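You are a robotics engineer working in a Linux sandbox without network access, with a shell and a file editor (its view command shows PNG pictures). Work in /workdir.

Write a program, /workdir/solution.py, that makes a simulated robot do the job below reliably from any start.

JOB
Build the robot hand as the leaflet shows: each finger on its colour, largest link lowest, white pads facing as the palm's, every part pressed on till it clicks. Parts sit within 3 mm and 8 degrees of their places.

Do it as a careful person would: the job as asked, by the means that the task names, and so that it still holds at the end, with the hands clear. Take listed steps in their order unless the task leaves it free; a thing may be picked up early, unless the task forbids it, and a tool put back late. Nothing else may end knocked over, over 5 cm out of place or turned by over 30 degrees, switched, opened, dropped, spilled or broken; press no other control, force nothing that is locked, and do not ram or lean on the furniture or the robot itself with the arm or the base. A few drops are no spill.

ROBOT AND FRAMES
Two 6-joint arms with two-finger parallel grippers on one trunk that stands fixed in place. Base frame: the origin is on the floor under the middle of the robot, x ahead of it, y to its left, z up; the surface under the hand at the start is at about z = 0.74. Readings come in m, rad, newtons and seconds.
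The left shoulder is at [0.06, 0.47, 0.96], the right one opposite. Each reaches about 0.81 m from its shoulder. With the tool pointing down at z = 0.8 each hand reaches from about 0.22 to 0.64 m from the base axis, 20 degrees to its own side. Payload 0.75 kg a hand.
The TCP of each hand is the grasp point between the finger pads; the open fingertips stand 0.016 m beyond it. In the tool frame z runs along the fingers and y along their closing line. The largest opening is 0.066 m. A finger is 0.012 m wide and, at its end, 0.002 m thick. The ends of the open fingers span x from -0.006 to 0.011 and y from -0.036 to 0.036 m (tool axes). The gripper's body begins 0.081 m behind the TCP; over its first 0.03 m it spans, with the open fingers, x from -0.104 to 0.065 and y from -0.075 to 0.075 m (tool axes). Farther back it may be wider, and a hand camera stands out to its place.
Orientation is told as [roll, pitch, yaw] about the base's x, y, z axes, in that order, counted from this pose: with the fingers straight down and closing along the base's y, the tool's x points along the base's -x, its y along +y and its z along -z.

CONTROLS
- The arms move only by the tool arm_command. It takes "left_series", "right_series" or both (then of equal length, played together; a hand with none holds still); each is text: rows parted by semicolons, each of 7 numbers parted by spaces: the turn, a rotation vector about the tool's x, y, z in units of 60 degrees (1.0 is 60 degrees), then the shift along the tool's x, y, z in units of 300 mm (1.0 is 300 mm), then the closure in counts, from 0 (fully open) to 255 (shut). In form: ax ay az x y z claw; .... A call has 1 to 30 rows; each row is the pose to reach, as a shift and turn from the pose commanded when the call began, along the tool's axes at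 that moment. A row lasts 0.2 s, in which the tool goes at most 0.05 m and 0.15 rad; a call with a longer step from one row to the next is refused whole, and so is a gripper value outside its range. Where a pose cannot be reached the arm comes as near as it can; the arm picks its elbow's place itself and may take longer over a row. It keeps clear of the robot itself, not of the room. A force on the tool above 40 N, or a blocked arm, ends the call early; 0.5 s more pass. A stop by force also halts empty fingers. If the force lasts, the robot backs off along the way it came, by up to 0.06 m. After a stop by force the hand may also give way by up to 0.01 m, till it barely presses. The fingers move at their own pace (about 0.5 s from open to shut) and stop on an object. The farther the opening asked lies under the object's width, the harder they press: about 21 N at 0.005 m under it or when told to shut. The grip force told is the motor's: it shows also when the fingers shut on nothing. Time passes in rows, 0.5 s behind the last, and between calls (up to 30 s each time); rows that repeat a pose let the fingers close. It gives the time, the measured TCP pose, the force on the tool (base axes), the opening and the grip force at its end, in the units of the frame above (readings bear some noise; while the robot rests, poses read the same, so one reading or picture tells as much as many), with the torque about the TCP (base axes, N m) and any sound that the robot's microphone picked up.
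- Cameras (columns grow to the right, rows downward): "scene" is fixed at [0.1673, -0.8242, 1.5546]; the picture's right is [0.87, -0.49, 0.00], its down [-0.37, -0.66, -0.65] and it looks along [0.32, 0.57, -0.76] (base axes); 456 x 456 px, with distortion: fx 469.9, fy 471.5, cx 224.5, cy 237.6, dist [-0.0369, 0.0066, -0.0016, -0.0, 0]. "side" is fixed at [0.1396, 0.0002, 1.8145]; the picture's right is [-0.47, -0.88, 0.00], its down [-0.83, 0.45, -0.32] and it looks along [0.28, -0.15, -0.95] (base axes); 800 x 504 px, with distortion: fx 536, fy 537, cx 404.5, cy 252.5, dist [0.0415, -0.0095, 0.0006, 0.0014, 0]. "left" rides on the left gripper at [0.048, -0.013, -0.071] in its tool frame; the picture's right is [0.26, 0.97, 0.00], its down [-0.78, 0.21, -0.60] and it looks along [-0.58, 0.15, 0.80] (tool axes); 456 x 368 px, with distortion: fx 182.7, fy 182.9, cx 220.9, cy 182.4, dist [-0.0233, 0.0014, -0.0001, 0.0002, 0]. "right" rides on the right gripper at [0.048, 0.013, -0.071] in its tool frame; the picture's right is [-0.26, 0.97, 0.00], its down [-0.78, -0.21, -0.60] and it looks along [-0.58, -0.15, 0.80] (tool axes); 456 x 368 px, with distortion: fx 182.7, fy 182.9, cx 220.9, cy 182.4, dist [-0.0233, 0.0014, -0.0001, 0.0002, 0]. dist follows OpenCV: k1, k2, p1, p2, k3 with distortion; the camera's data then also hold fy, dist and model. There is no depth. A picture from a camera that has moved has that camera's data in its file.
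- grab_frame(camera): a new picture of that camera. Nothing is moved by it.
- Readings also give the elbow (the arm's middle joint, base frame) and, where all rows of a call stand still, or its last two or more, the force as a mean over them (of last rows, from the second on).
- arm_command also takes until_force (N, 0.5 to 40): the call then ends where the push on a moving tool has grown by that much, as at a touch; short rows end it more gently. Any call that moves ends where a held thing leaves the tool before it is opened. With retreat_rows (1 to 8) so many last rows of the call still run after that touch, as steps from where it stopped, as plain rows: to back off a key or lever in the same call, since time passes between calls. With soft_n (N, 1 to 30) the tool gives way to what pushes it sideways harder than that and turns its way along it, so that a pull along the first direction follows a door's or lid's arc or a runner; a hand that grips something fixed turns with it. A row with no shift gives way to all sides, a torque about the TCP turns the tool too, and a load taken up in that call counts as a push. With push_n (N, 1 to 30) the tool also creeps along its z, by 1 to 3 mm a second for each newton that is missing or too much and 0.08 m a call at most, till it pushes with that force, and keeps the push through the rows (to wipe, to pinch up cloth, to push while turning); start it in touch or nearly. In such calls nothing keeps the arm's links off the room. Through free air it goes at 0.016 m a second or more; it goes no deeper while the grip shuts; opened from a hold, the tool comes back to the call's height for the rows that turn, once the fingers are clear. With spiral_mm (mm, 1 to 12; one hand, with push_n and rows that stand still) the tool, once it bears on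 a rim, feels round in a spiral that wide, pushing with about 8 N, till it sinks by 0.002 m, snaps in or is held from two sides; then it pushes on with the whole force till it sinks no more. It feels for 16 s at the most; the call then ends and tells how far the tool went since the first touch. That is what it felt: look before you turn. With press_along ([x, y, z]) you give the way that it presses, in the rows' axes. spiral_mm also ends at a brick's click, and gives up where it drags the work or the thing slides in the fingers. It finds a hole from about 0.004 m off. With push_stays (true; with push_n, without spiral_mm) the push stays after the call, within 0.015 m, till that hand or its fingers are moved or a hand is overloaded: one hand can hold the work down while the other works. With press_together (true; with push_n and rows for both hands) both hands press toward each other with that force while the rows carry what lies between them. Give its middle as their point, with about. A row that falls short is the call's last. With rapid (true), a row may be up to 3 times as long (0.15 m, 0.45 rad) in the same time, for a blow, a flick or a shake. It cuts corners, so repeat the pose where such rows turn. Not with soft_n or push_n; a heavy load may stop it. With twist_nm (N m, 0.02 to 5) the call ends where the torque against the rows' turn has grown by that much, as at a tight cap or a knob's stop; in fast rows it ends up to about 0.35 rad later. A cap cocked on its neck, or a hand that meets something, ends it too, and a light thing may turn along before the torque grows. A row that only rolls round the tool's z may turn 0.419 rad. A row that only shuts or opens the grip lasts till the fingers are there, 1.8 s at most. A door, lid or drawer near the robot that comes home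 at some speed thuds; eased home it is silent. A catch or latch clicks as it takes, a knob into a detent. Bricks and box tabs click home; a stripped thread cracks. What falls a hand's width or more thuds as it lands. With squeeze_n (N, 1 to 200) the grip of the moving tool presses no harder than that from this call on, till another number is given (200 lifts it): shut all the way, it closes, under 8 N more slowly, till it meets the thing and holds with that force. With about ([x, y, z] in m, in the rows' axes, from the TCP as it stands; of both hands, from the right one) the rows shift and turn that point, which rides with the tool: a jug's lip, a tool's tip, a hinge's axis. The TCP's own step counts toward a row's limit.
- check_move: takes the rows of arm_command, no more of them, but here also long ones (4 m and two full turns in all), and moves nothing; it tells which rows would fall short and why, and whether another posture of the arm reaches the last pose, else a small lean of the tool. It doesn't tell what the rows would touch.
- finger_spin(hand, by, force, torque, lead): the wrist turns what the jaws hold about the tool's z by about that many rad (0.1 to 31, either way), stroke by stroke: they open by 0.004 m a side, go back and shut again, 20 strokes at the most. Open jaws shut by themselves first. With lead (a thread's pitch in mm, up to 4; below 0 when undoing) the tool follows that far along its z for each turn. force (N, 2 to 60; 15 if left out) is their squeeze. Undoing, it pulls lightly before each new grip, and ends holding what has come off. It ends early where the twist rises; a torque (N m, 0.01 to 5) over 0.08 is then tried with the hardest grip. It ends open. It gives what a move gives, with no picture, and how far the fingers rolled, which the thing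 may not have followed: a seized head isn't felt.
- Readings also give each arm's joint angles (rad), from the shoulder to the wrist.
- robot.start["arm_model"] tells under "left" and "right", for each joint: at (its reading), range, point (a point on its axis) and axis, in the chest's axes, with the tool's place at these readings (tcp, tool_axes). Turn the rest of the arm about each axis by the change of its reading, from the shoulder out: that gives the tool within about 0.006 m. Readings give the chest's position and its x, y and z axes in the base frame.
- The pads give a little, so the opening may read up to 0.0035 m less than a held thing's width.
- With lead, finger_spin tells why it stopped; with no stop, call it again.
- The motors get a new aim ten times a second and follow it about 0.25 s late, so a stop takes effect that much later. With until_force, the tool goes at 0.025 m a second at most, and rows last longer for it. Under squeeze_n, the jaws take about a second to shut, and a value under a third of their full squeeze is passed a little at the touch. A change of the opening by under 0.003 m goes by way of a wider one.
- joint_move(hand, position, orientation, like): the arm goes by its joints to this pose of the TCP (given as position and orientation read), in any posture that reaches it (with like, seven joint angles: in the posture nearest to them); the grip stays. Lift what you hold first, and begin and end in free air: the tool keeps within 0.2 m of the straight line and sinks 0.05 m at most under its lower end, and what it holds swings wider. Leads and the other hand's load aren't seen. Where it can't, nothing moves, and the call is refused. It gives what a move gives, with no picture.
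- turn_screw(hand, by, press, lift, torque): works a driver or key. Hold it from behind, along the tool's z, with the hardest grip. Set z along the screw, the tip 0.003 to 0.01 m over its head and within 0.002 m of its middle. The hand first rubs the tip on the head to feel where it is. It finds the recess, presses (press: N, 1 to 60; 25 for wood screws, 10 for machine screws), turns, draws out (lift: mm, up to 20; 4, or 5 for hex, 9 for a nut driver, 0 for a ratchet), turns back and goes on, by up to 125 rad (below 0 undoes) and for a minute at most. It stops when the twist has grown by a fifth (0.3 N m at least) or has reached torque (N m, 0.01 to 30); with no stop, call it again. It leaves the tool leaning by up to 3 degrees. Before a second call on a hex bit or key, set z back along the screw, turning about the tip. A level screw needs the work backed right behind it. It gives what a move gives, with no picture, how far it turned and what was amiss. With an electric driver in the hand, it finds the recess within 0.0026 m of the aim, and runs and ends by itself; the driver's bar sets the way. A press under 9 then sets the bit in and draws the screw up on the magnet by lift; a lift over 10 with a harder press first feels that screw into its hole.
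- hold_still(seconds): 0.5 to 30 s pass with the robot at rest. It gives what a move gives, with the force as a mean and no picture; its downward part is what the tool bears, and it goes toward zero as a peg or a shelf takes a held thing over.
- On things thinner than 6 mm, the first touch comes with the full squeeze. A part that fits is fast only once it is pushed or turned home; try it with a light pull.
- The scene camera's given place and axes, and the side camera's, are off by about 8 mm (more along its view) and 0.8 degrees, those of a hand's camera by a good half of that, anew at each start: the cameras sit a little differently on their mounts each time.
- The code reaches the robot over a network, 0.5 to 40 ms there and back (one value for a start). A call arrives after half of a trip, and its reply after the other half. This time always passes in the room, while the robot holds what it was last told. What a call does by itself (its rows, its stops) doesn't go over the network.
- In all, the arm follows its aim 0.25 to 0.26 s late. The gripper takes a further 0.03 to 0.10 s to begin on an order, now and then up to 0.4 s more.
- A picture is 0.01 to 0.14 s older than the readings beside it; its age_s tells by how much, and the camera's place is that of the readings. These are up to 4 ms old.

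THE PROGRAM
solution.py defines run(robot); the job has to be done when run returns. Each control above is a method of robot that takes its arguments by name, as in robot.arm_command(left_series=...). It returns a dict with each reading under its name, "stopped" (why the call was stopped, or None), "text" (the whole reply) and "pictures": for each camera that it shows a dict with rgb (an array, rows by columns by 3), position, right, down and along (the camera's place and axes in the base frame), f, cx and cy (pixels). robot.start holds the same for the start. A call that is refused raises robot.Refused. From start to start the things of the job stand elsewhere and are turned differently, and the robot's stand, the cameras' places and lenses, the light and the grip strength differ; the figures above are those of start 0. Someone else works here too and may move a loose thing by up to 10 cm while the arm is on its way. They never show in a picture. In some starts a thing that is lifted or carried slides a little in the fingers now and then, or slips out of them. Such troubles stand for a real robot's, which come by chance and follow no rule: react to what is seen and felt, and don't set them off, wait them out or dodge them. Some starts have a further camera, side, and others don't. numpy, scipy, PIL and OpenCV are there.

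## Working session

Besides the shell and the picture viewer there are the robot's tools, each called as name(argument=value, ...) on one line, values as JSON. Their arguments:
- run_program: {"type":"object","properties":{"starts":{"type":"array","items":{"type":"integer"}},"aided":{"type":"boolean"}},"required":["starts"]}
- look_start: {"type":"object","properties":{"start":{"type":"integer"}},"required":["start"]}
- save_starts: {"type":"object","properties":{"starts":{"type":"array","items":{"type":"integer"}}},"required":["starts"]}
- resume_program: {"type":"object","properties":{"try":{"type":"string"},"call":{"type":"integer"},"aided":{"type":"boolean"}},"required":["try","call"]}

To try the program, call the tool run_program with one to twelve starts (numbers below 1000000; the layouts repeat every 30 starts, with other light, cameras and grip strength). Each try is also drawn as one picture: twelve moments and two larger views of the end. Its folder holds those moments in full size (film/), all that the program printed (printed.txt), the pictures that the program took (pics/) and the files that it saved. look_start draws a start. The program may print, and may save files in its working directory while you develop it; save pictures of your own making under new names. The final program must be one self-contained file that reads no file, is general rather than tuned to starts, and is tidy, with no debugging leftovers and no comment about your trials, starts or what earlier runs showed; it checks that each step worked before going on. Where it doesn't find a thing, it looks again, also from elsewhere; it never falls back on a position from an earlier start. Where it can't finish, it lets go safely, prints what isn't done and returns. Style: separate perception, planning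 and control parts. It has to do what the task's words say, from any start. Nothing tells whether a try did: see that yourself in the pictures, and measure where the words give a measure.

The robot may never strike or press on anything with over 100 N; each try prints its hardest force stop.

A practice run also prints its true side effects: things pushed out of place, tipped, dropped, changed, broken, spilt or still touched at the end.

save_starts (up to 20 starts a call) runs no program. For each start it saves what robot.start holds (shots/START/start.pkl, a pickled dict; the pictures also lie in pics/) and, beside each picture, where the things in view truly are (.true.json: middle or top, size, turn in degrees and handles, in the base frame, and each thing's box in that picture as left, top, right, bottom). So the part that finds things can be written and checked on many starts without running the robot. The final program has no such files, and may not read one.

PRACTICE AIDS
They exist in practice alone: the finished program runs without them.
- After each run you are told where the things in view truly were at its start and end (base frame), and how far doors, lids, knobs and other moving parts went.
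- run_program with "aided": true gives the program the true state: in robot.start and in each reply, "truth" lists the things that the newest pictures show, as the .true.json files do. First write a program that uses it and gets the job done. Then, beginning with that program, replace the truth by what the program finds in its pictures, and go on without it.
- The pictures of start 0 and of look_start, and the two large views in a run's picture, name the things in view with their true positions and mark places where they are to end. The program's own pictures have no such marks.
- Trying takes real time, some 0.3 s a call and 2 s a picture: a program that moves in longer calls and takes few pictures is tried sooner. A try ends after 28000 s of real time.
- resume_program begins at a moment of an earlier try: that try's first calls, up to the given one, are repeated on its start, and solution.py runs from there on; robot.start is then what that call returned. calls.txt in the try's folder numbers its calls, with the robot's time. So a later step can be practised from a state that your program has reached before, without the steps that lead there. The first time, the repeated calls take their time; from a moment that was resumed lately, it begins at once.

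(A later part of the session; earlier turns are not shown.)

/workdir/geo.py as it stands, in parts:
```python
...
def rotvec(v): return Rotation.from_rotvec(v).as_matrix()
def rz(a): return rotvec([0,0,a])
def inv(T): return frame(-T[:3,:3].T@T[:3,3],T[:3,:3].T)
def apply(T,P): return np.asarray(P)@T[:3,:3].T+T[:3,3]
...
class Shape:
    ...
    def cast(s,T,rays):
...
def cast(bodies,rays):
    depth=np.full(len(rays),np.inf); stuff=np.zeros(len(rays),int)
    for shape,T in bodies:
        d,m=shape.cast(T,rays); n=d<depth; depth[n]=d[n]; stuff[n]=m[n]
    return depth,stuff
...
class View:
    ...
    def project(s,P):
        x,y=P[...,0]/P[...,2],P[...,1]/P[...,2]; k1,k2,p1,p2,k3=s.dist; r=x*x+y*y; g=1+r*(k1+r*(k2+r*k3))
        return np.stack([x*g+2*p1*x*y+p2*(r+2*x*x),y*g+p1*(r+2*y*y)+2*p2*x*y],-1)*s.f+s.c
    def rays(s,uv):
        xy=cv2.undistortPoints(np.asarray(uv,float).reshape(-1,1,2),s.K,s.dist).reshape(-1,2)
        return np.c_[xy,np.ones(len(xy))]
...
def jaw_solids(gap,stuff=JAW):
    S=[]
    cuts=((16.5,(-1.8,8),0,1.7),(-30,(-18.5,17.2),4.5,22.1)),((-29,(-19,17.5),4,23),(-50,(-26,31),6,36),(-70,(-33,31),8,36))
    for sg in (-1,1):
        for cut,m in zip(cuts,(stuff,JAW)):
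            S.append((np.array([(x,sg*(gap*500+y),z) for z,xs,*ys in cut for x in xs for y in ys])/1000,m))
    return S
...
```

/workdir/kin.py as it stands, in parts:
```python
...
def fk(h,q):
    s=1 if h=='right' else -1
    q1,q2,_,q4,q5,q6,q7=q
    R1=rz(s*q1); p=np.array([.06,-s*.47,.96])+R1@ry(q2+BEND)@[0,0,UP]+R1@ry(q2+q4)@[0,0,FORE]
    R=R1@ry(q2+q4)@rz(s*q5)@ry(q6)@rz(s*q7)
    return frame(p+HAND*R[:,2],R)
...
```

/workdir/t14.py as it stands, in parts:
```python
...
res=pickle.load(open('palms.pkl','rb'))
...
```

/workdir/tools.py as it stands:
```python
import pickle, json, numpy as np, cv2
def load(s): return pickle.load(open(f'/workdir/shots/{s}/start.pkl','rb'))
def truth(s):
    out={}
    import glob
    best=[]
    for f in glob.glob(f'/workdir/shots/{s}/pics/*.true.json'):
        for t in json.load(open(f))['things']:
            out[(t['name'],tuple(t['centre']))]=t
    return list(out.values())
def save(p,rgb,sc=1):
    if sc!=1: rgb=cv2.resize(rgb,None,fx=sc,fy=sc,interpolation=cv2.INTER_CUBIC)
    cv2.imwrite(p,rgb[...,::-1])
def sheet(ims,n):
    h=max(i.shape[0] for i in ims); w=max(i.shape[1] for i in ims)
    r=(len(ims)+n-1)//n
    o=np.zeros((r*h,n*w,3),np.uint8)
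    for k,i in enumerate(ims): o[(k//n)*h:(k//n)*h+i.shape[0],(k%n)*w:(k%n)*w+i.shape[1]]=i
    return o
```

```bash
cd /workdir && head -20 runs/009_start18/printed.txt | cut -c1-260; python -c "
import pickle,numpy as np
np.set_printoptions(linewidth=200,suppress=True,precision=1)
for tag,qc,qm,f,t in pickle.load(open('runs/009_start18/e3.pkl','rb')): print('%22s'%tag,(1000*(qc-qm))[[0,1,3,4,5,6]],f,t)
"
```

```text
[]
z0.745 ['stops so far: 1, the hardest at 42 N', 'stopped in row 3 (right hand): the force on the tool passed its limit at 42 N (the readings are from after the stop); the commanded pose is now the measured one']
z0.740 ['stops so far: 2, the hardest at 47 N', 'stopped in row 3 (right hand): the force on the tool passed its limit at 47 N (the readings are from after the stop); the commanded pose is now the measured one']
z0.735 ['stops so far: 3, the hardest at 47 N', 'stopped in row 4 (right hand): the force on the tool passed its limit at 46 N (the readings are from after the stop); the commanded pose is now the measured one']
z0.730 ['stops so far: 4, the hardest at 49 N', 'stopped in row 3 (right hand): the force on the tool passed its limit at 49 N (the readings are from after the stop); the commanded pose is now the measured one']
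(0.008, 0, 0, 0, 0) ['stops so far: 5, the hardest at 57 N', 'stopped in row 3 (right hand): the force on the tool passed its limit at 57 N (the readings are from after the stop); the commanded pose is now the measured one']
(-0.008, 0, 0, 0, 0) ['stops so far: 6, the hardest at 57 N', 'stopped in row 3 (right hand): the force on the tool passed its limit at 47 N (the readings are from after the stop); the commanded pose is now the measured one']
(0, 0.015, 0, 0, 0) ['stops so far: 7, the hardest at 57 N', 'stopped in row 3 (right hand): the force on the tool passed its limit at 57 N (the readings are from after the stop); the commanded pose is now the measured one']
(0, -0.015, 0, 0, 0) ['stops so far: 8, the hardest at 57 N', 'stopped in row 3 (right hand): the force on the tool passed its limit at 57 N (the readings are from after the stop); the commanded pose is now the measured one']
(0, 0, 4, 0, 0) ['stops so far: 9, the hardest at 57 N', 'stopped in row 3 (right hand): the force on the tool passed its limit at 55 N (the readings are from after the stop); the commanded pose is now the measured one']
(0, 0, -4, 0, 0) ['stops so far: 10, the hardest at 57 N', 'stopped in row 3 (right hand): the force on the tool passed its limit at 54 N (the readings are from after the stop); the commanded pose is now the measured one']
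(0, 0, 0, 3, 0) ['stops so far: 11, the hardest at 57 N', 'stopped in row 3 (right hand): the force on the tool passed its limit at 52 N (the readings are from after the stop); the commanded pose is now the measured one']
(0, 0, 0, -3, 0) ['stops so far: 12, the hardest at 57 N', 'stopped in row 3 (right hand): the force on the tool passed its limit at 46 N (the readings are from after the stop); the commanded pose is now the measured one']
(0, 0, 0, 0, 4) ['stops so far: 13, the hardest at 57 N', 'stopped in row 3 (right hand): the force on the tool passed its limit at 46 N (the readings are from after the stop); the commanded pose is now the measured one']
(0, 0, 0, 0, -4) ['stops so far: 14, the hardest at 57 N', 'stopped in row 3 (right hand): the force on the tool passed its limit at 47 N (the readings are from after the stop); the commanded pose is now the measured one']
up ['stops so far: 14, the hardest at 57 N']
up ['stops so far: 14, the hardest at 57 N']
z0.780 ['stops so far: 14, the hardest at 57 N']
z0.770 ['stops so far: 14, the hardest at 57 N']
z0.765 ['stops so far: 14, the hardest at 57 N']
                    up [-2.6 -0.1 -2.2  3.9 -4.1 -6.5] [0.3, -0.4, 1.1] [-0.02, 0.12, -0.02]
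                z0.780 [-1.7 -4.9 -4.1  5.4  2.6 -7.8] [1.3, -0.8, 1.7] [0.01, 0.09, -0.02]
                z0.770 [-1.9 -5.  -4.7  5.6  3.3 -8.2] [0.6, 0.0, 2.0] [0.03, 0.07, 0.01]
                z0.765 [-0.9 -6.7 -5.1  2.8  4.  -5.2] [-1.3, 0.2, 1.7] [0.01, 0.14, 0.03]
                z0.760 [-1.4 -5.2 -3.4  4.3 -3.1 -6.9] [-1.4, -0.2, 1.8] [0.02, 0.12, -0.01]
                z0.755 [ -1.1   3.1  -3.8   4.3 -11.1  -6.6] [-6.1, 1.5, 14.3] [0.01, 0.16, 0.02]
                z0.750 [ -0.7  16.2  -4.9   3.6 -21.   -5.6] [-10.5, 1.9, 28.2] [0.03, 0.26, 0.01]
                z0.745 [ -6.7  34.9  -9.    9.8 -33.9 -14.6] [-0.2, 0.4, 0.8] [0.07, 0.08, -0.03]
                z0.740 [ -2.8  48.9 -11.6   1.8 -42.2  -2.3] [-1.7, 1.7, 5.1] [-0.03, -0.04, 0.02]
                z0.735 [ -2.7  61.8 -12.    1.1 -52.7  -1.6] [-2.0, 0.5, 7.0] [-0.05, -0.09, 0.03]
                z0.730 [ -0.7  75.8 -13.7  -4.2 -64.7   4.8] [-4.1, 1.6, 7.6] [0.01, -0.08, -0.01]
   (0.008, 0, 0, 0, 0) [  4.2  71.5 -35.4  -3.8 -49.    9.2] [-2.5, 0.5, 9.1] [-0.01, 0.16, 0.04]
  (-0.008, 0, 0, 0, 0) [ -8.   49.2  16.3   2.6 -63.1  -9.1] [-2.7, 1.7, 9.9] [0.01, -0.04, -0.03]
   (0, 0.015, 0, 0, 0) [ 36.9  61.3 -10.    0.1 -42.   31.8] [-1.0, -0.4, 8.8] [-0.03, 0.11, 0.05]
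  (0, -0.015, 0, 0, 0) [-43.2  67.1 -24.2   5.1 -47.4 -51.3] [-1.8, 0.3, 7.9] [0.05, 0.14, -0.01]
       (0, 0, 4, 0, 0) [ -4.9  63.4 -15.4   7.5 -44.9 -48.8] [-1.2, 1.1, 10.0] [0.05, 0.09, -0.03]
      (0, 0, -4, 0, 0) [ -3.6  64.  -16.    3.9 -43.5  23.1] [-2.8, 0.6, 10.4] [0.05, 0.07, -0.06]
       (0, 0, 0, 3, 0) [  3.3  67.3 -26.8 -12.5 -20.2   8.5] [-1.8, 1.2, 11.0] [0.03, 0.16, 0.03]
      (0, 0, 0, -3, 0) [  -6.3   47.9   22.5   17.7 -112.9  -30.9] [-3.4, 0.8, 9.7] [0.03, -0.06, 0.0]
       (0, 0, 0, 0, 4) [ -8.6  64.  -18.   39.7 -38.2 -50.5] [-2.8, 1.1, 11.1] [0.11, 0.17, -0.04]
      (0, 0, 0, 0, -4) [  29.3   60.3   -5.2 -111.1  -56.7  114.8] [-1.2, 1.5, 10.5] [-0.02, 0.06, 0.01]
                    up [ -1.  -11.2 -17.4   0.8  11.3  -4.4] [-0.1, 0.6, -3.0] [-0.1, -0.06, 0.02]
                    up [ -1.2   2.6 -14.6   8.8   6.8  -1.3] [-4.2, -2.6, -0.8] [0.1, -0.12, -0.05]
                z0.780 [ 1.8 -0.5  3.9 11.8 -3.9 -4. ] [0.7, 0.5, 1.5] [-0.01, 0.12, -0.01]
                z0.770 [ 2.5 -0.5  2.5 11.1 -5.5 -3.2] [-1.3, 0.4, 1.1] [0.0, 0.11, -0.02]
                z0.765 [ 2.2 -1.5  3.1 11.2 -5.1 -3.6] [-1.2, -1.0, 0.5] [-0.01, 0.1, 0.0]
                z0.760 [ 2.8 -2.   4.  11.2 -5.6 -3.1] [-0.8, -0.2, 1.3] [-0.05, 0.13, -0.01]
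                z0.755 [ 2.9 -2.6  6.  11.3 -6.9 -3.1] [-0.9, 0.5, 1.8] [-0.04, 0.11, 0.01]
                z0.750 [  2.4   7.5   2.9  11.9 -13.   -4. ] [-7.0, -4.1, 9.4] [-0.05, 0.03, -0.01]
                z0.745 [  2.2  16.6   3.3  11.9 -22.6  -4.2] [-10.4, -5.9, 18.5] [-0.14, 0.16, -0.01]
                z0.740 [  2.7  26.4   2.7  10.9 -31.2  -3.1] [-14.7, -8.1, 24.5] [-0.13, 0.22, -0.04]
                z0.735 [  2.8  36.2   1.9  10.9 -40.3  -5. ] [-19.5, -11.9, 32.4] [-0.23, 0.25, -0.02]
                z0.730 [  2.2  48.2  -0.8  12.3 -51.5  -7.4] [-2.2, -2.7, 3.9] [0.03, -0.11, 0.0]
   (0.008, 0, 0, 0, 0) [ -2.1  42.4 -11.6   1.2 -29.1  -4.7] [-19.8, -12.1, 27.7] [-0.25, 0.26, -0.04]
  (-0.008, 0, 0, 0, 0) [12.8 29.  17.7 -0.2 -3.2  7.4] [1.2, -1.0, 17.7] [-0.1, 0.09, -0.02]
   (0, 0.015, 0, 0, 0) [ 27.   43.1 -13.3   5.7 -22.3  -1. ] [-18.1, -14.6, 27.5] [-0.18, 0.14, -0.03]
  (0, -0.015, 0, 0, 0) [-18.3  25.4  24.7  -7.   -0.4  -0.8] [2.9, 4.2, 16.2] [-0.05, 0.15, -0.02]
       (0, 0, 4, 0, 0) [  5.7  35.    4.8  -3.7  -9.7 -12.8] [-9.4, -5.6, 21.2] [-0.01, -0.01, -0.08]
      (0, 0, -4, 0, 0) [ 4.2 34.7  5.3 -0.6 -7.9  4.6] [-5.8, -4.5, 22.0] [-0.15, 0.19, -0.03]
       (0, 0, 0, 3, 0) [ 4.6 37.4 -0.9  5.1  2.3 -8.6] [-6.5, -5.3, 19.9] [-0.04, -0.09, 0.0]
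      (0, 0, 0, -3, 0) [  4.8  33.2  11.1  -7.5 -17.5   3.8] [-6.1, -3.9, 23.4] [-0.14, 0.5, -0.01]
       (0, 0, 0, 0, 4) [ 4.4 36.1  1.6  1.4 -8.2  0.3] [-10.3, -7.8, 21.5] [-0.06, 0.01, 0.04]
      (0, 0, 0, 0, -4) [ 3.5 34.   8.7 -1.7 -6.5 -4. ] [-7.0, -4.4, 20.4] [0.06, -0.05, 0.0]
                    up [ -0.9 -18.9 -17.8   4.4  13.    0.2] [-0.7, -0.2, -2.7] [0.0, -0.12, 0.01]
```

```bash
cd /workdir && cat > t16.py <<'EOF'
from geo import *; from kin import *; import pickle
np.set_printoptions(linewidth=200,suppress=True,precision=2)
rv=lambda R:Rotation.from_matrix(R).as_rotvec()
j=[0,1,3,4,5,6]
def J(q):
    T=fk('right',q); o=[]
    for k in j:
        d=np.zeros(7); d[k]=1e-6; U=fk('right',q+d); o.append(np.r_[(U-T)[:3,3],rv(U[:3,:3]@T[:3,:3].T)]/1e-6)
    return np.array(o).T
L=pickle.load(open('runs/009_start18/e3.pkl','rb'))
idx=list(range(1,7))+list(range(23,31))+list(range(32,42))
E=np.array([(L[i][1]-L[i][2])[j] for i in idx]); Tq=np.array([-J(L[i][2]).T@np.r_[L[i][3],L[i][4]] for i in idx])
for e,t in zip(E,Tq): print((1000*e).round(1),t)
for k in range(6):
    A=np.c_[E[6:,k],np.ones(len(E)-6)]; x=np.linalg.lstsq(A,Tq[6:,k],rcond=None)[0]; print(k,x,np.std(A@x-Tq[6:,k]))
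EOF
python t16.py
```

```text
[-1.7 -4.9 -4.1  5.4  2.6 -7.8] [ 0.2   0.8   0.85  0.06  0.2  -0.02]
[-1.9 -5.  -4.7  5.6  3.3 -8.2] [-0.06  0.77  0.55 -0.02  0.04  0.01]
[-0.9 -6.7 -5.1  2.8  4.  -5.2] [ 0.    0.22 -0.41  0.05 -0.4   0.03]
[-1.4 -5.2 -3.4  4.3 -3.1 -6.9] [ 0.19  0.27 -0.39  0.06 -0.39 -0.01]
[ -1.1   3.1  -3.8   4.3 -11.1  -6.6] [-0.07  3.78 -0.46  0.01 -1.45  0.02]
[ -0.7  16.2  -4.9   3.6 -21.   -5.6] [ 0.15  7.87 -0.08  0.08 -2.45  0.01]
[ 1.8 -0.5  3.9 11.8 -3.9 -4. ] [-0.02  0.82  0.58 -0.06  0.06 -0.01]
[ 2.5 -0.5  2.5 11.1 -5.5 -3.2] [-0.5   0.3  -0.13 -0.23 -0.27 -0.02]
[ 2.2 -1.5  3.1 11.2 -5.1 -3.6] [ 0.12 -0.13 -0.51  0.   -0.4   0.  ]
[ 2.8 -2.   4.  11.2 -5.6 -3.1] [-0.12  0.38 -0.09 -0.07 -0.3  -0.01]
[ 2.9 -2.6  6.  11.3 -6.9 -3.1] [-0.47  0.71  0.16 -0.16 -0.22  0.01]
[  2.4   7.5   2.9  11.9 -13.   -4. ] [-0.05  3.13 -0.6  -0.   -1.68 -0.01]
[  2.2  16.6   3.3  11.9 -22.6  -4.2] [-0.16  6.89  0.15 -0.02 -2.61 -0.01]
[  2.7  26.4   2.7  10.9 -31.2  -3.1] [-0.31  8.95 -0.11 -0.13 -3.62 -0.04]
[  2.2  48.2  -0.8  12.3 -51.5  -7.4] [ 0.6   1.45 -0.09  0.23 -0.55 -0.  ]
[ -2.1  42.4 -11.6   1.2 -29.1  -4.7] [ 0.09  9.34 -1.54  0.07 -4.98 -0.04]
[12.8 29.  17.7 -0.2 -3.2  7.4] [ 0.79  9.21  4.65  0.26  0.13 -0.02]
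[ 27.   43.1 -13.3   5.7 -22.3  -1. ] [ 1.65  9.46 -1.33  0.58 -4.78 -0.03]
[-18.3  25.4  24.7  -7.   -0.4  -0.8] [-1.07  9.28  5.77 -0.4   0.93 -0.02]
[  5.7  35.    4.8  -3.7  -9.7 -12.8] [ 0.03  8.85  1.57 -0.05 -2.06 -0.08]
[ 4.2 34.7  5.3 -0.6 -7.9  4.6] [ 0.47  9.79  2.85  0.15 -1.56 -0.03]
[ 4.6 37.4 -0.9  5.1  2.3 -8.6] [ 0.61  8.79  2.23  0.23 -1.62  0.  ]
[  4.8  33.2  11.1  -7.5 -17.5   3.8] [ 0.09 10.28  3.02 -0.04 -1.61 -0.01]
[ 4.4 36.1  1.6  1.4 -8.2  0.3] [ 0.65  8.56  0.91  0.19 -2.31  0.04]
0 [60.66 -0.09] 0.32432910898155853
1 [176.98   1.88] 2.6018427789997123
2 [196.87   0.24] 1.0366756132376762
3 [0.36 0.03] 0.21370646050690398
4 [60.26 -0.72] 1.4167559755340164
5 [ 1.39 -0.01] 0.023158751417658413
```

```bash
cd /workdir && cat > t17.py <<'EOF'
from tools import *
L=pickle.load(open('runs/006_start0/log.pkl','rb'))
print([(i,l['tag']) for i,l in enumerate(L)])
ims=[cv2.resize(np.clip(L[i]['pic']['rgb'][:250,70:380]*1.5,0,255).astype(np.uint8),None,fx=2,fy=2,interpolation=cv2.INTER_CUBIC) for i in (1,2,3,5,6,8,10,13,14)]
save('v/a.png',sheet(ims,3))
EOF
python t17.py
```

```text
[(0, ''), (1, 'hover'), (2, 'hover'), (3, 'over'), (4, 'over'), (5, 'over'), (6, 'pressed'), (7, 'released'), (8, 'after'), (9, 'hover'), (10, 'hover'), (11, 'over'), (12, 'over'), (13, 'over'), (14, 'pressed'), (15, 'released'), (16, 'after')]
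```

View /workdir/v/a.png

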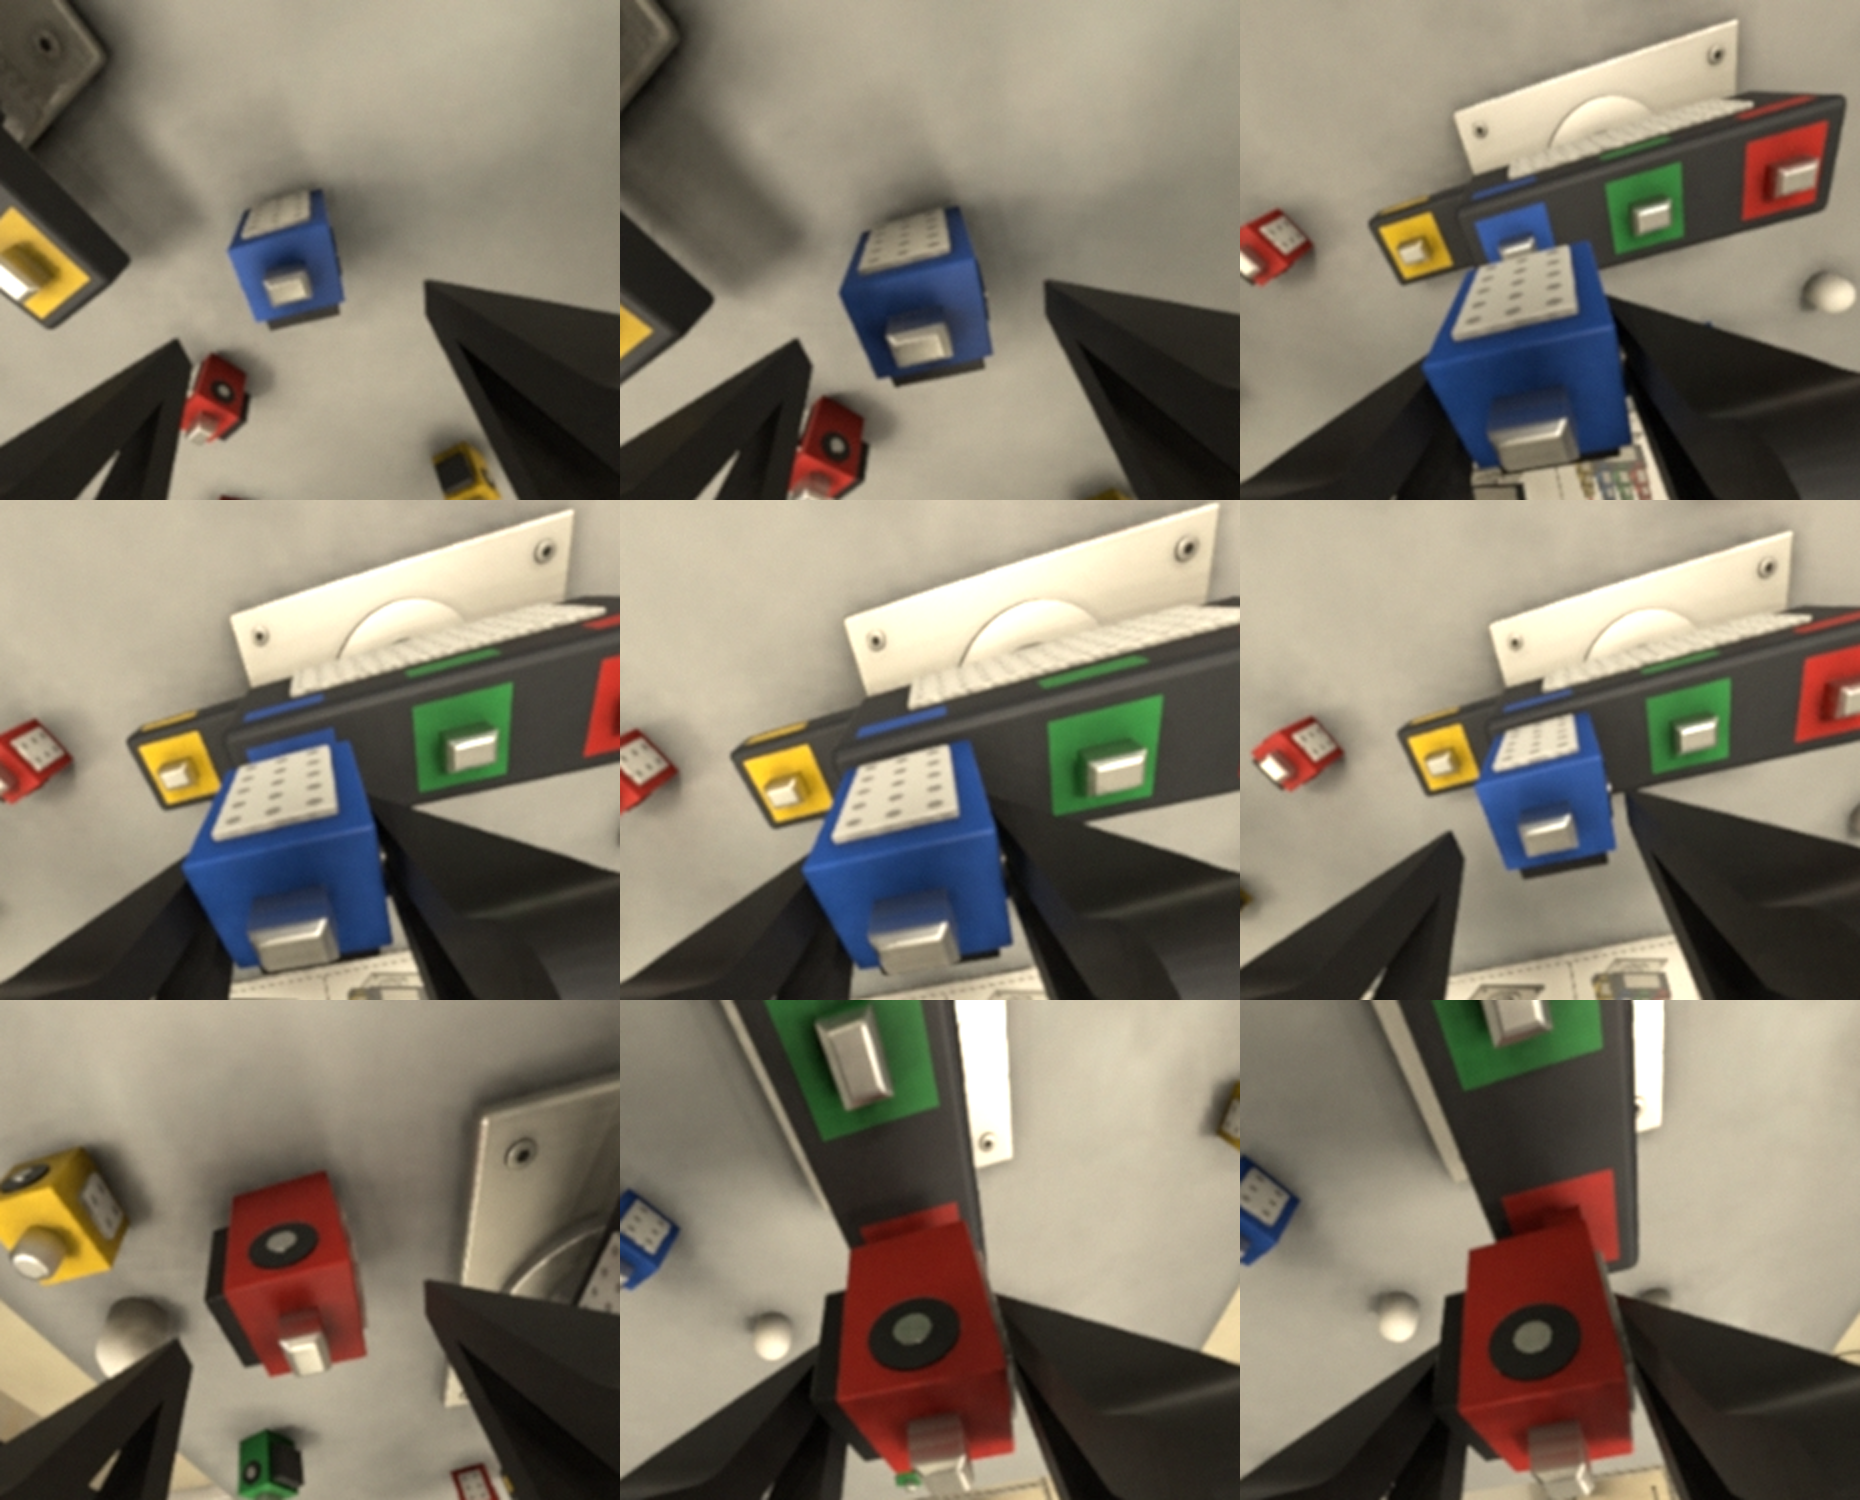

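```bash
cd /workdir && cat > t18.py <<'EOF'
from t14 import *
out=pickle.load(open('err.pkl','rb')); ims=[]; LL={}
for s,h,i,Tr,Tt,eye,r,n in out:
    if n<230 or r>.6: continue
    if s not in LL: LL[s]=pickle.load(open(f'runs/008_start{s}/log.pkl','rb'))
    l=[l for l in LL[s] if l['cam']==h][i]; v=View(l['pic']); C=Tt@eye; jaws=[(Shape(jaw_solids(.066)),inv(eye))]
    for t in truth(s):
        if t['name']!='fingertip': continue
        c=apply(inv(C),t['centre'])
        if c[2]<.05 or np.linalg.norm(c)>.42: continue
        u=v.project(c)
        if not(8<u[0]<448 and 8<u[1]<360) or np.abs(c[:2]/c[2]).max()>1.5 or cast(jaws,c[None]/c[2])[1][0]: continue
        z=c/np.linalg.norm(c); x=np.cross(z,C[2,:3]); x/=np.linalg.norm(x); y=np.cross(z,x)
        g=np.linspace(-.035,.035,100); uv=v.project(c+g[None,:,None]*x+g[:,None,None]*y).astype(np.float32)
        ims.append(np.clip(cv2.remap(v.im,uv[...,0],uv[...,1],cv2.INTER_CUBIC)*130,0,255).astype(np.uint8))
print(len(ims)); save('v/a.png',sheet(ims[:180],18))
EOF
python t18.py
```

```text
91
```

View /workdir/v/a.png

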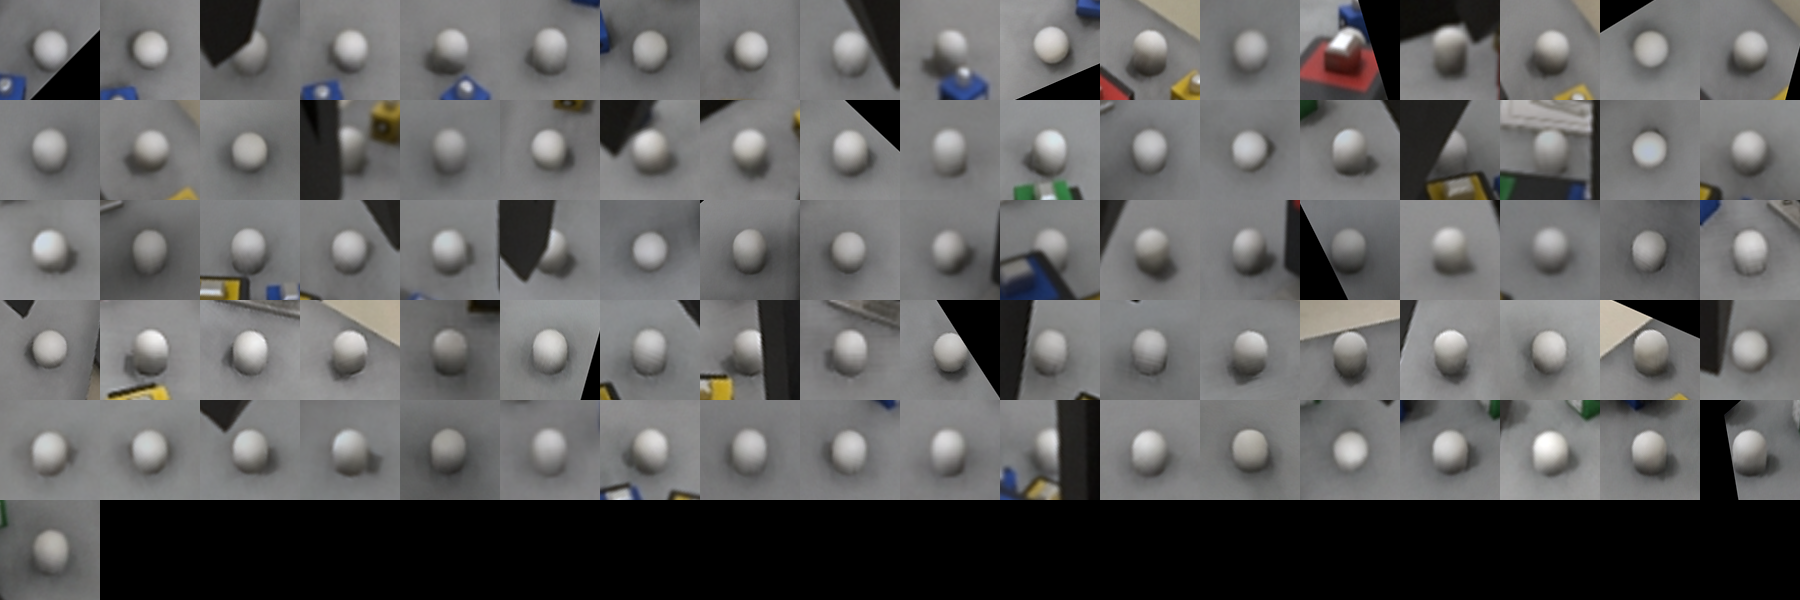

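```bash
cd /workdir && cat > t19.py <<'EOF'
from tools import *
L=pickle.load(open('runs/005_start0/log.pkl','rb'))
ims=[cv2.resize(np.clip(L[i]['pic']['rgb'][:240,100:340]*1.3,0,255).astype(np.uint8),None,fx=2,fy=2,interpolation=cv2.INTER_CUBIC) for i in (0,3,5,7,9,10,12,14,15,16,17,18)]
ims[:4]=[cv2.resize(L[i]['pic']['rgb'],(480,387)) for i in (0,3,5,7)]
save('v/a.png',sheet(ims,4))
EOF
python t19.py
```

```text
(no output)
```

View /workdir/v/a.png

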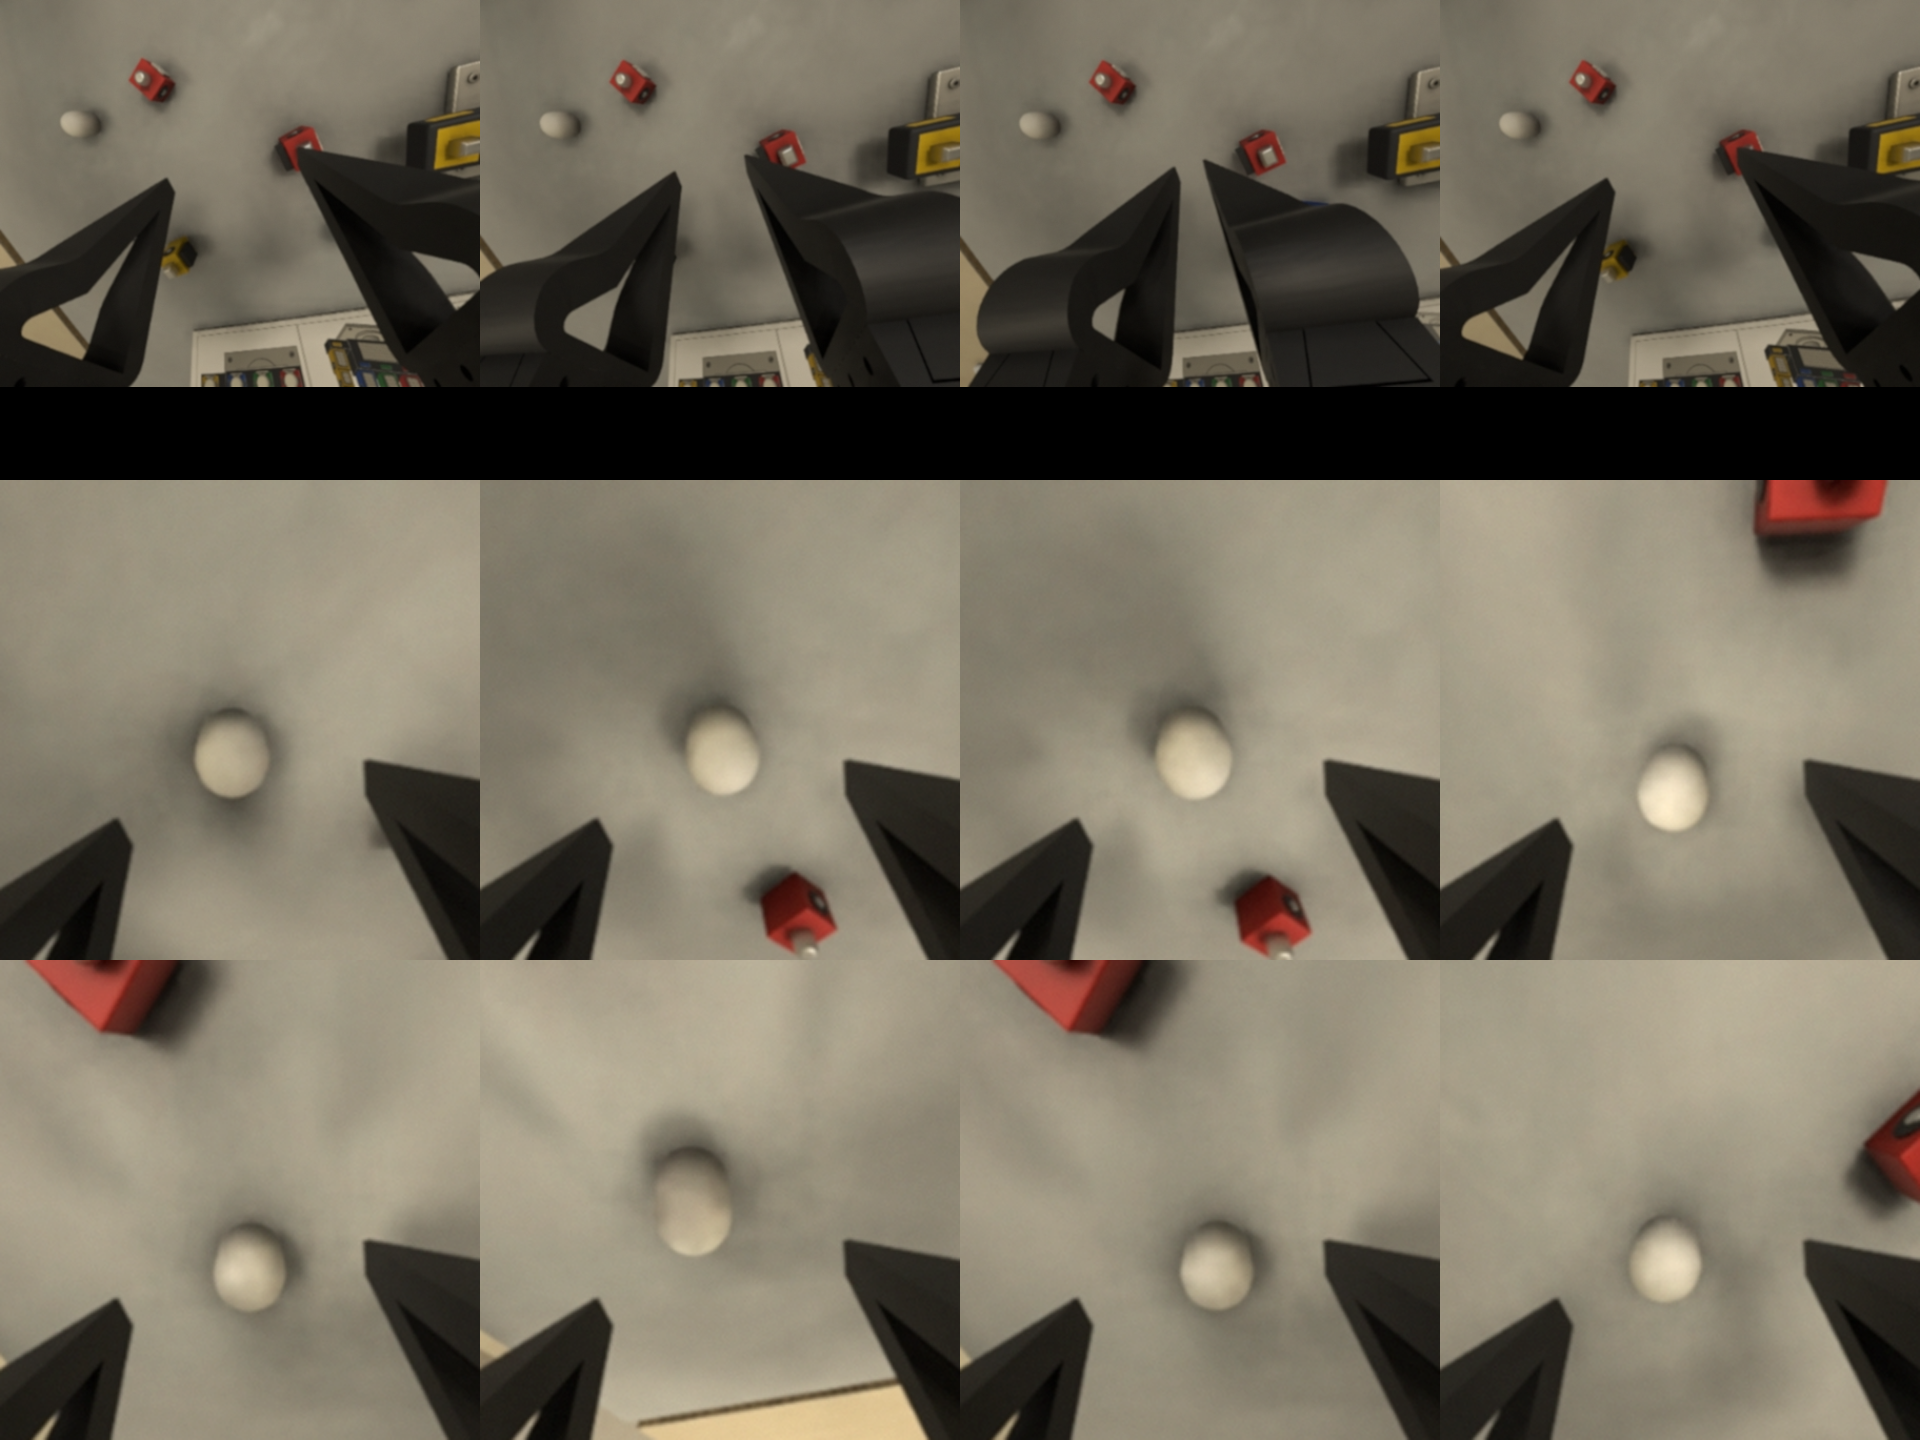

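```bash
cd /workdir && python -c "
from tools import *
for t in truth(0)[:16]: print(t['name'],t['size'])" | sort -u | head -8
cat > src/10_geometry.py <<'EOF'
"""Builds the robot hand of the leaflet: knuckles, long links, short links and fingertips, pressed onto the palm.

The file has these parts: geometry, models, perception, planning, control and the job itself.
Poses are 4 x 4 matrices in the base frame, in metres and radians; only the model drawings are in millimetres.
"""
import functools
import itertools
from dataclasses import dataclass, field

import cv2
import numpy as np
from scipy.optimize import least_squares
from scipy.spatial import ConvexHull
from scipy.spatial.transform import Rotation

# ======================================================================================================================
# Geometry
# ======================================================================================================================

X, Y, Z = np.eye(3)
DEGREE = np.pi / 180


def frame(position=(0, 0, 0), rotation=None):
    pose = np.eye(4)
    pose[:3, 3] = position
    if rotation is not None:
        pose[:3, :3] = rotation
    return pose


def turned(vector):
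    return cv2.Rodrigues(np.asarray(vector, float))[0]


def turn_of(rotation):
    return Rotation.from_matrix(rotation).as_rotvec()


def inverse(pose):
    return frame(-pose[:3, :3].T @ pose[:3, 3], pose[:3, :3].T)


def apply(pose, points):
    return np.asarray(points) @ pose[:3, :3].T + pose[:3, 3]


def raised(pose, height):
    return frame(Z * height) @ pose


def length(vector):
    return np.linalg.norm(vector, axis=-1)


def unit(vector):
    return vector / length(vector)[..., None]


def heading(vector):
    return np.arctan2(vector[1], vector[0])


def box(xs, ys, zs):
    return np.array(list(itertools.product(xs, ys, zs))) / 1000


def lathe(profile, sides):
    """Corners of a solid of revolution about z, from (radius, height) pairs."""
    angles = (np.arange(sides) + 0.5) * 2 * np.pi / sides
    grow = 2 / (1 + np.cos(np.pi / sides))
    return np.array([(grow * r * np.cos(a), grow * r * np.sin(a), z) for r, z in profile for a in angles]) / 1000


class Shape:
    """A union of convex solids, each given as (corners, stuff)."""

    def __init__(self, solids):
        planes, first, edges, faces = [], [], [], []
        for corners, _ in solids:
            hull = ConvexHull(corners)
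            normals = hull.equations[:, :3]
            kept, face = np.unique((normals @ normals.T > 1 - 1e-7).argmax(1), return_inverse=True)
            first.append(len(planes))
            planes.extend(hull.equations[kept])
            for i, triangle in enumerate(hull.simplices):
                for j, other in enumerate(hull.neighbors[i]):
                    if face[i] < face[other]:
                        edges.append(corners[np.delete(triangle, j)])
                        faces.append((first[-1] + face[i], first[-1] + face[other]))
        self.planes, self.first, self.edges, self.faces = map(np.array, (planes, first, edges, faces))
        self.stuff = np.array([stuff for _, stuff in solids])
        self.corners = np.vstack([corners for corners, _ in solids])
        self.centre = (self.corners.min(0) + self.corners.max(0)) / 2
        self.radius = length(self.corners - self.centre).max()

    def cast(self, pose, eye, rays):
        """Distance to, and stuff of, the first surface on each unit ray from the eye."""
        distance, stuff = np.full(len(rays), np.inf), np.zeros(len(rays), int)
        centre = apply(pose, self.centre) - eye
        near = np.nonzero((rays @ centre) ** 2 >= centre @ centre - self.radius ** 2)[0]
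        if len(near):
            height = self.planes[:, :3] @ apply(inverse(pose), eye) + self.planes[:, 3]
            slope = (self.planes[:, :3] @ pose[:3, :3].T) @ rays[near].T + 1e-12
            crossing = -height[:, None] / slope
            enter = np.maximum.reduceat(np.where(slope < 0, crossing, -np.inf), self.first)
            leave = np.minimum.reduceat(np.where(slope > 0, crossing, np.inf), self.first)
            enter[(enter >= leave) | (enter <= 0)] = np.inf
            distance[near] = enter.min(0)
            stuff[near] = np.where(np.isfinite(distance[near]), self.stuff[enter.argmin(0)], 0)
        return distance, stuff

    def clearance(self, points):
        """How far, at least, each point (in the shape's own frame) lies outside the shape."""
        return np.maximum.reduceat(self.planes[:, :3] @ points.T + self.planes[:, 3:], self.first).min(0)

    @functools.cached_property
    def cloud(self):
        """Points that stand for the surface in clearance checks: along the edges and over the faces."""
        step = max(0.004, self.radius / 20)
        along = [np.linspace(a, b, int(length(b - a) / step) + 2) for a, b in self.edges]
        grid = np.stack(np.meshgrid(*[np.arange(a + step / 2, b, step)
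                                      for a, b in zip(self.corners.min(0), self.corners.max(0))]), -1).reshape(-1, 3)
        points = np.vstack(along + [grid[np.abs(self.clearance(grid) + step / 2) <= step / 2]])
        points = points[self.clearance(points) > -step]
        return points[np.unique(np.round(points / step * 1.5), axis=0, return_index=True)[1]]


def cast(bodies, eye, rays):
    """Like Shape.cast, for a list of bodies: (shape, pose) pairs."""
    distance, stuff = np.full(len(rays), np.inf), np.zeros(len(rays), int)
    for shape, pose in bodies:
        its_distance, its_stuff = shape.cast(pose, eye, rays)
        nearer = its_distance < distance
        distance[nearer], stuff[nearer] = its_distance[nearer], its_stuff[nearer]
    return distance, stuff


EOF
```

```text
blue knuckle [0.035, 0.039, 0.057]
blue long link [0.028, 0.034, 0.047]
blue short link [0.024, 0.024, 0.036]
fingertip [0.024, 0.024, 0.03]
green knuckle [0.035, 0.039, 0.057]
green long link [0.028, 0.034, 0.047]
green short link [0.024, 0.024, 0.036]
red knuckle [0.035, 0.039, 0.057]
```

```bash
cd /workdir && cat > t20.py <<'EOF'
from t14 import *
from scipy.optimize import least_squares
# leaflet outline: fit size and lean over the calibrated fixed views of several starts
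def outline(x,w,L,lean):
    T=frame([x[0],x[1],.74],rz(x[2]))@frame(R=rotvec([0,lean,0]))
    t=np.linspace(.03,.97,30); P=[];N=[]
    for a,b,n in (((0,-w/2,0),(0,w/2,0),(0,0,-1)),((0,-w/2,L),(0,w/2,L),(0,0,1)),((0,w/2,0),(0,w/2,L),(0,1,0)),((0,-w/2,0),(0,-w/2,L),(0,-1,0))):
        P.append(np.array(a)+t[:,None]*(np.array(b)-a)); N+=[n]*len(t)
    return apply(T,np.vstack(P)),np.array(N)@T[:3,:3].T
def score(V,x,w,L,lean,d):
    P,N=outline(x,w,L,lean); s=0
    for v in V:
        uv=v.project(apply(inv(v.T),np.stack([P-N*d,P+N*d]))).astype(np.float32)
        b=cv2.remap(v.lum,uv[...,0],uv[...,1],cv2.INTER_LINEAR,borderValue=0); ok=(b>.55).all(0)
        s+=np.clip(np.log(b[0,ok]/b[1,ok]),-.1,.3).sum()
    return s
from scipy.optimize import minimize
ims=[]
for s,(dx,dy,a) in {1:(.22,-.26,-10),2:(.25,-.25,-6),3:(.19,-.16,0),7:(.26,-.2,-3),9:(.21,-.32,12),24:(.2,-.15,-13),8:(.22,-.31,3)}.items():
    W,Ts,Tc=res[s]; st=load(s); V=[View(st['pictures'][c]) for c in('side','scene')]; V[0].T,V[1].T=Ts,Tc
    for v in V: v.lum=np.ascontiguousarray(v.signal[...,0])
    best=None
    for L in (.26,.3):
      for lean in (.4,.55):
        x=np.array([W[0,3]+dx,W[1,3]+dy,np.radians(a),.42,L,lean])
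        for d in (.012,.006,.003):
            r=minimize(lambda x:-score(V,x[:3],*x[3:],d),x,method='Nelder-Mead',options=dict(initial_simplex=np.vstack([x,x+np.diag([1,1,4,1,1,4])*d]),maxfev=500)); x=r.x
        if best is None or r.fun<best[0]: best=r.fun,x
    x=best[1]; print(s,round(best[0],1),x[:2]-W[:2,3],np.degrees(x[2]).round(1),x[3:5],np.degrees(x[5]).round(1))
EOF
python t20.py
```

```text
1 -46.8 [ 0.23 -0.25] -10.8 [0.421 0.308] 27.4
2 -51.3 [ 0.253 -0.256] -6.0 [0.426 0.307] 29.2
3 -52.2 [ 0.192 -0.161] -0.8 [0.422 0.303] 29.9
7 -53.7 [ 0.269 -0.198] -3.4 [0.417 0.266] 26.6
9 -40.6 [ 0.234 -0.304] 11.4 [0.425 0.304] 27.7
24 -39.8 [ 0.209 -0.155] -14.5 [0.419 0.311] 28.5
8 -40.3 [ 0.213 -0.311] 4.2 [0.426 0.305] 26.7
```

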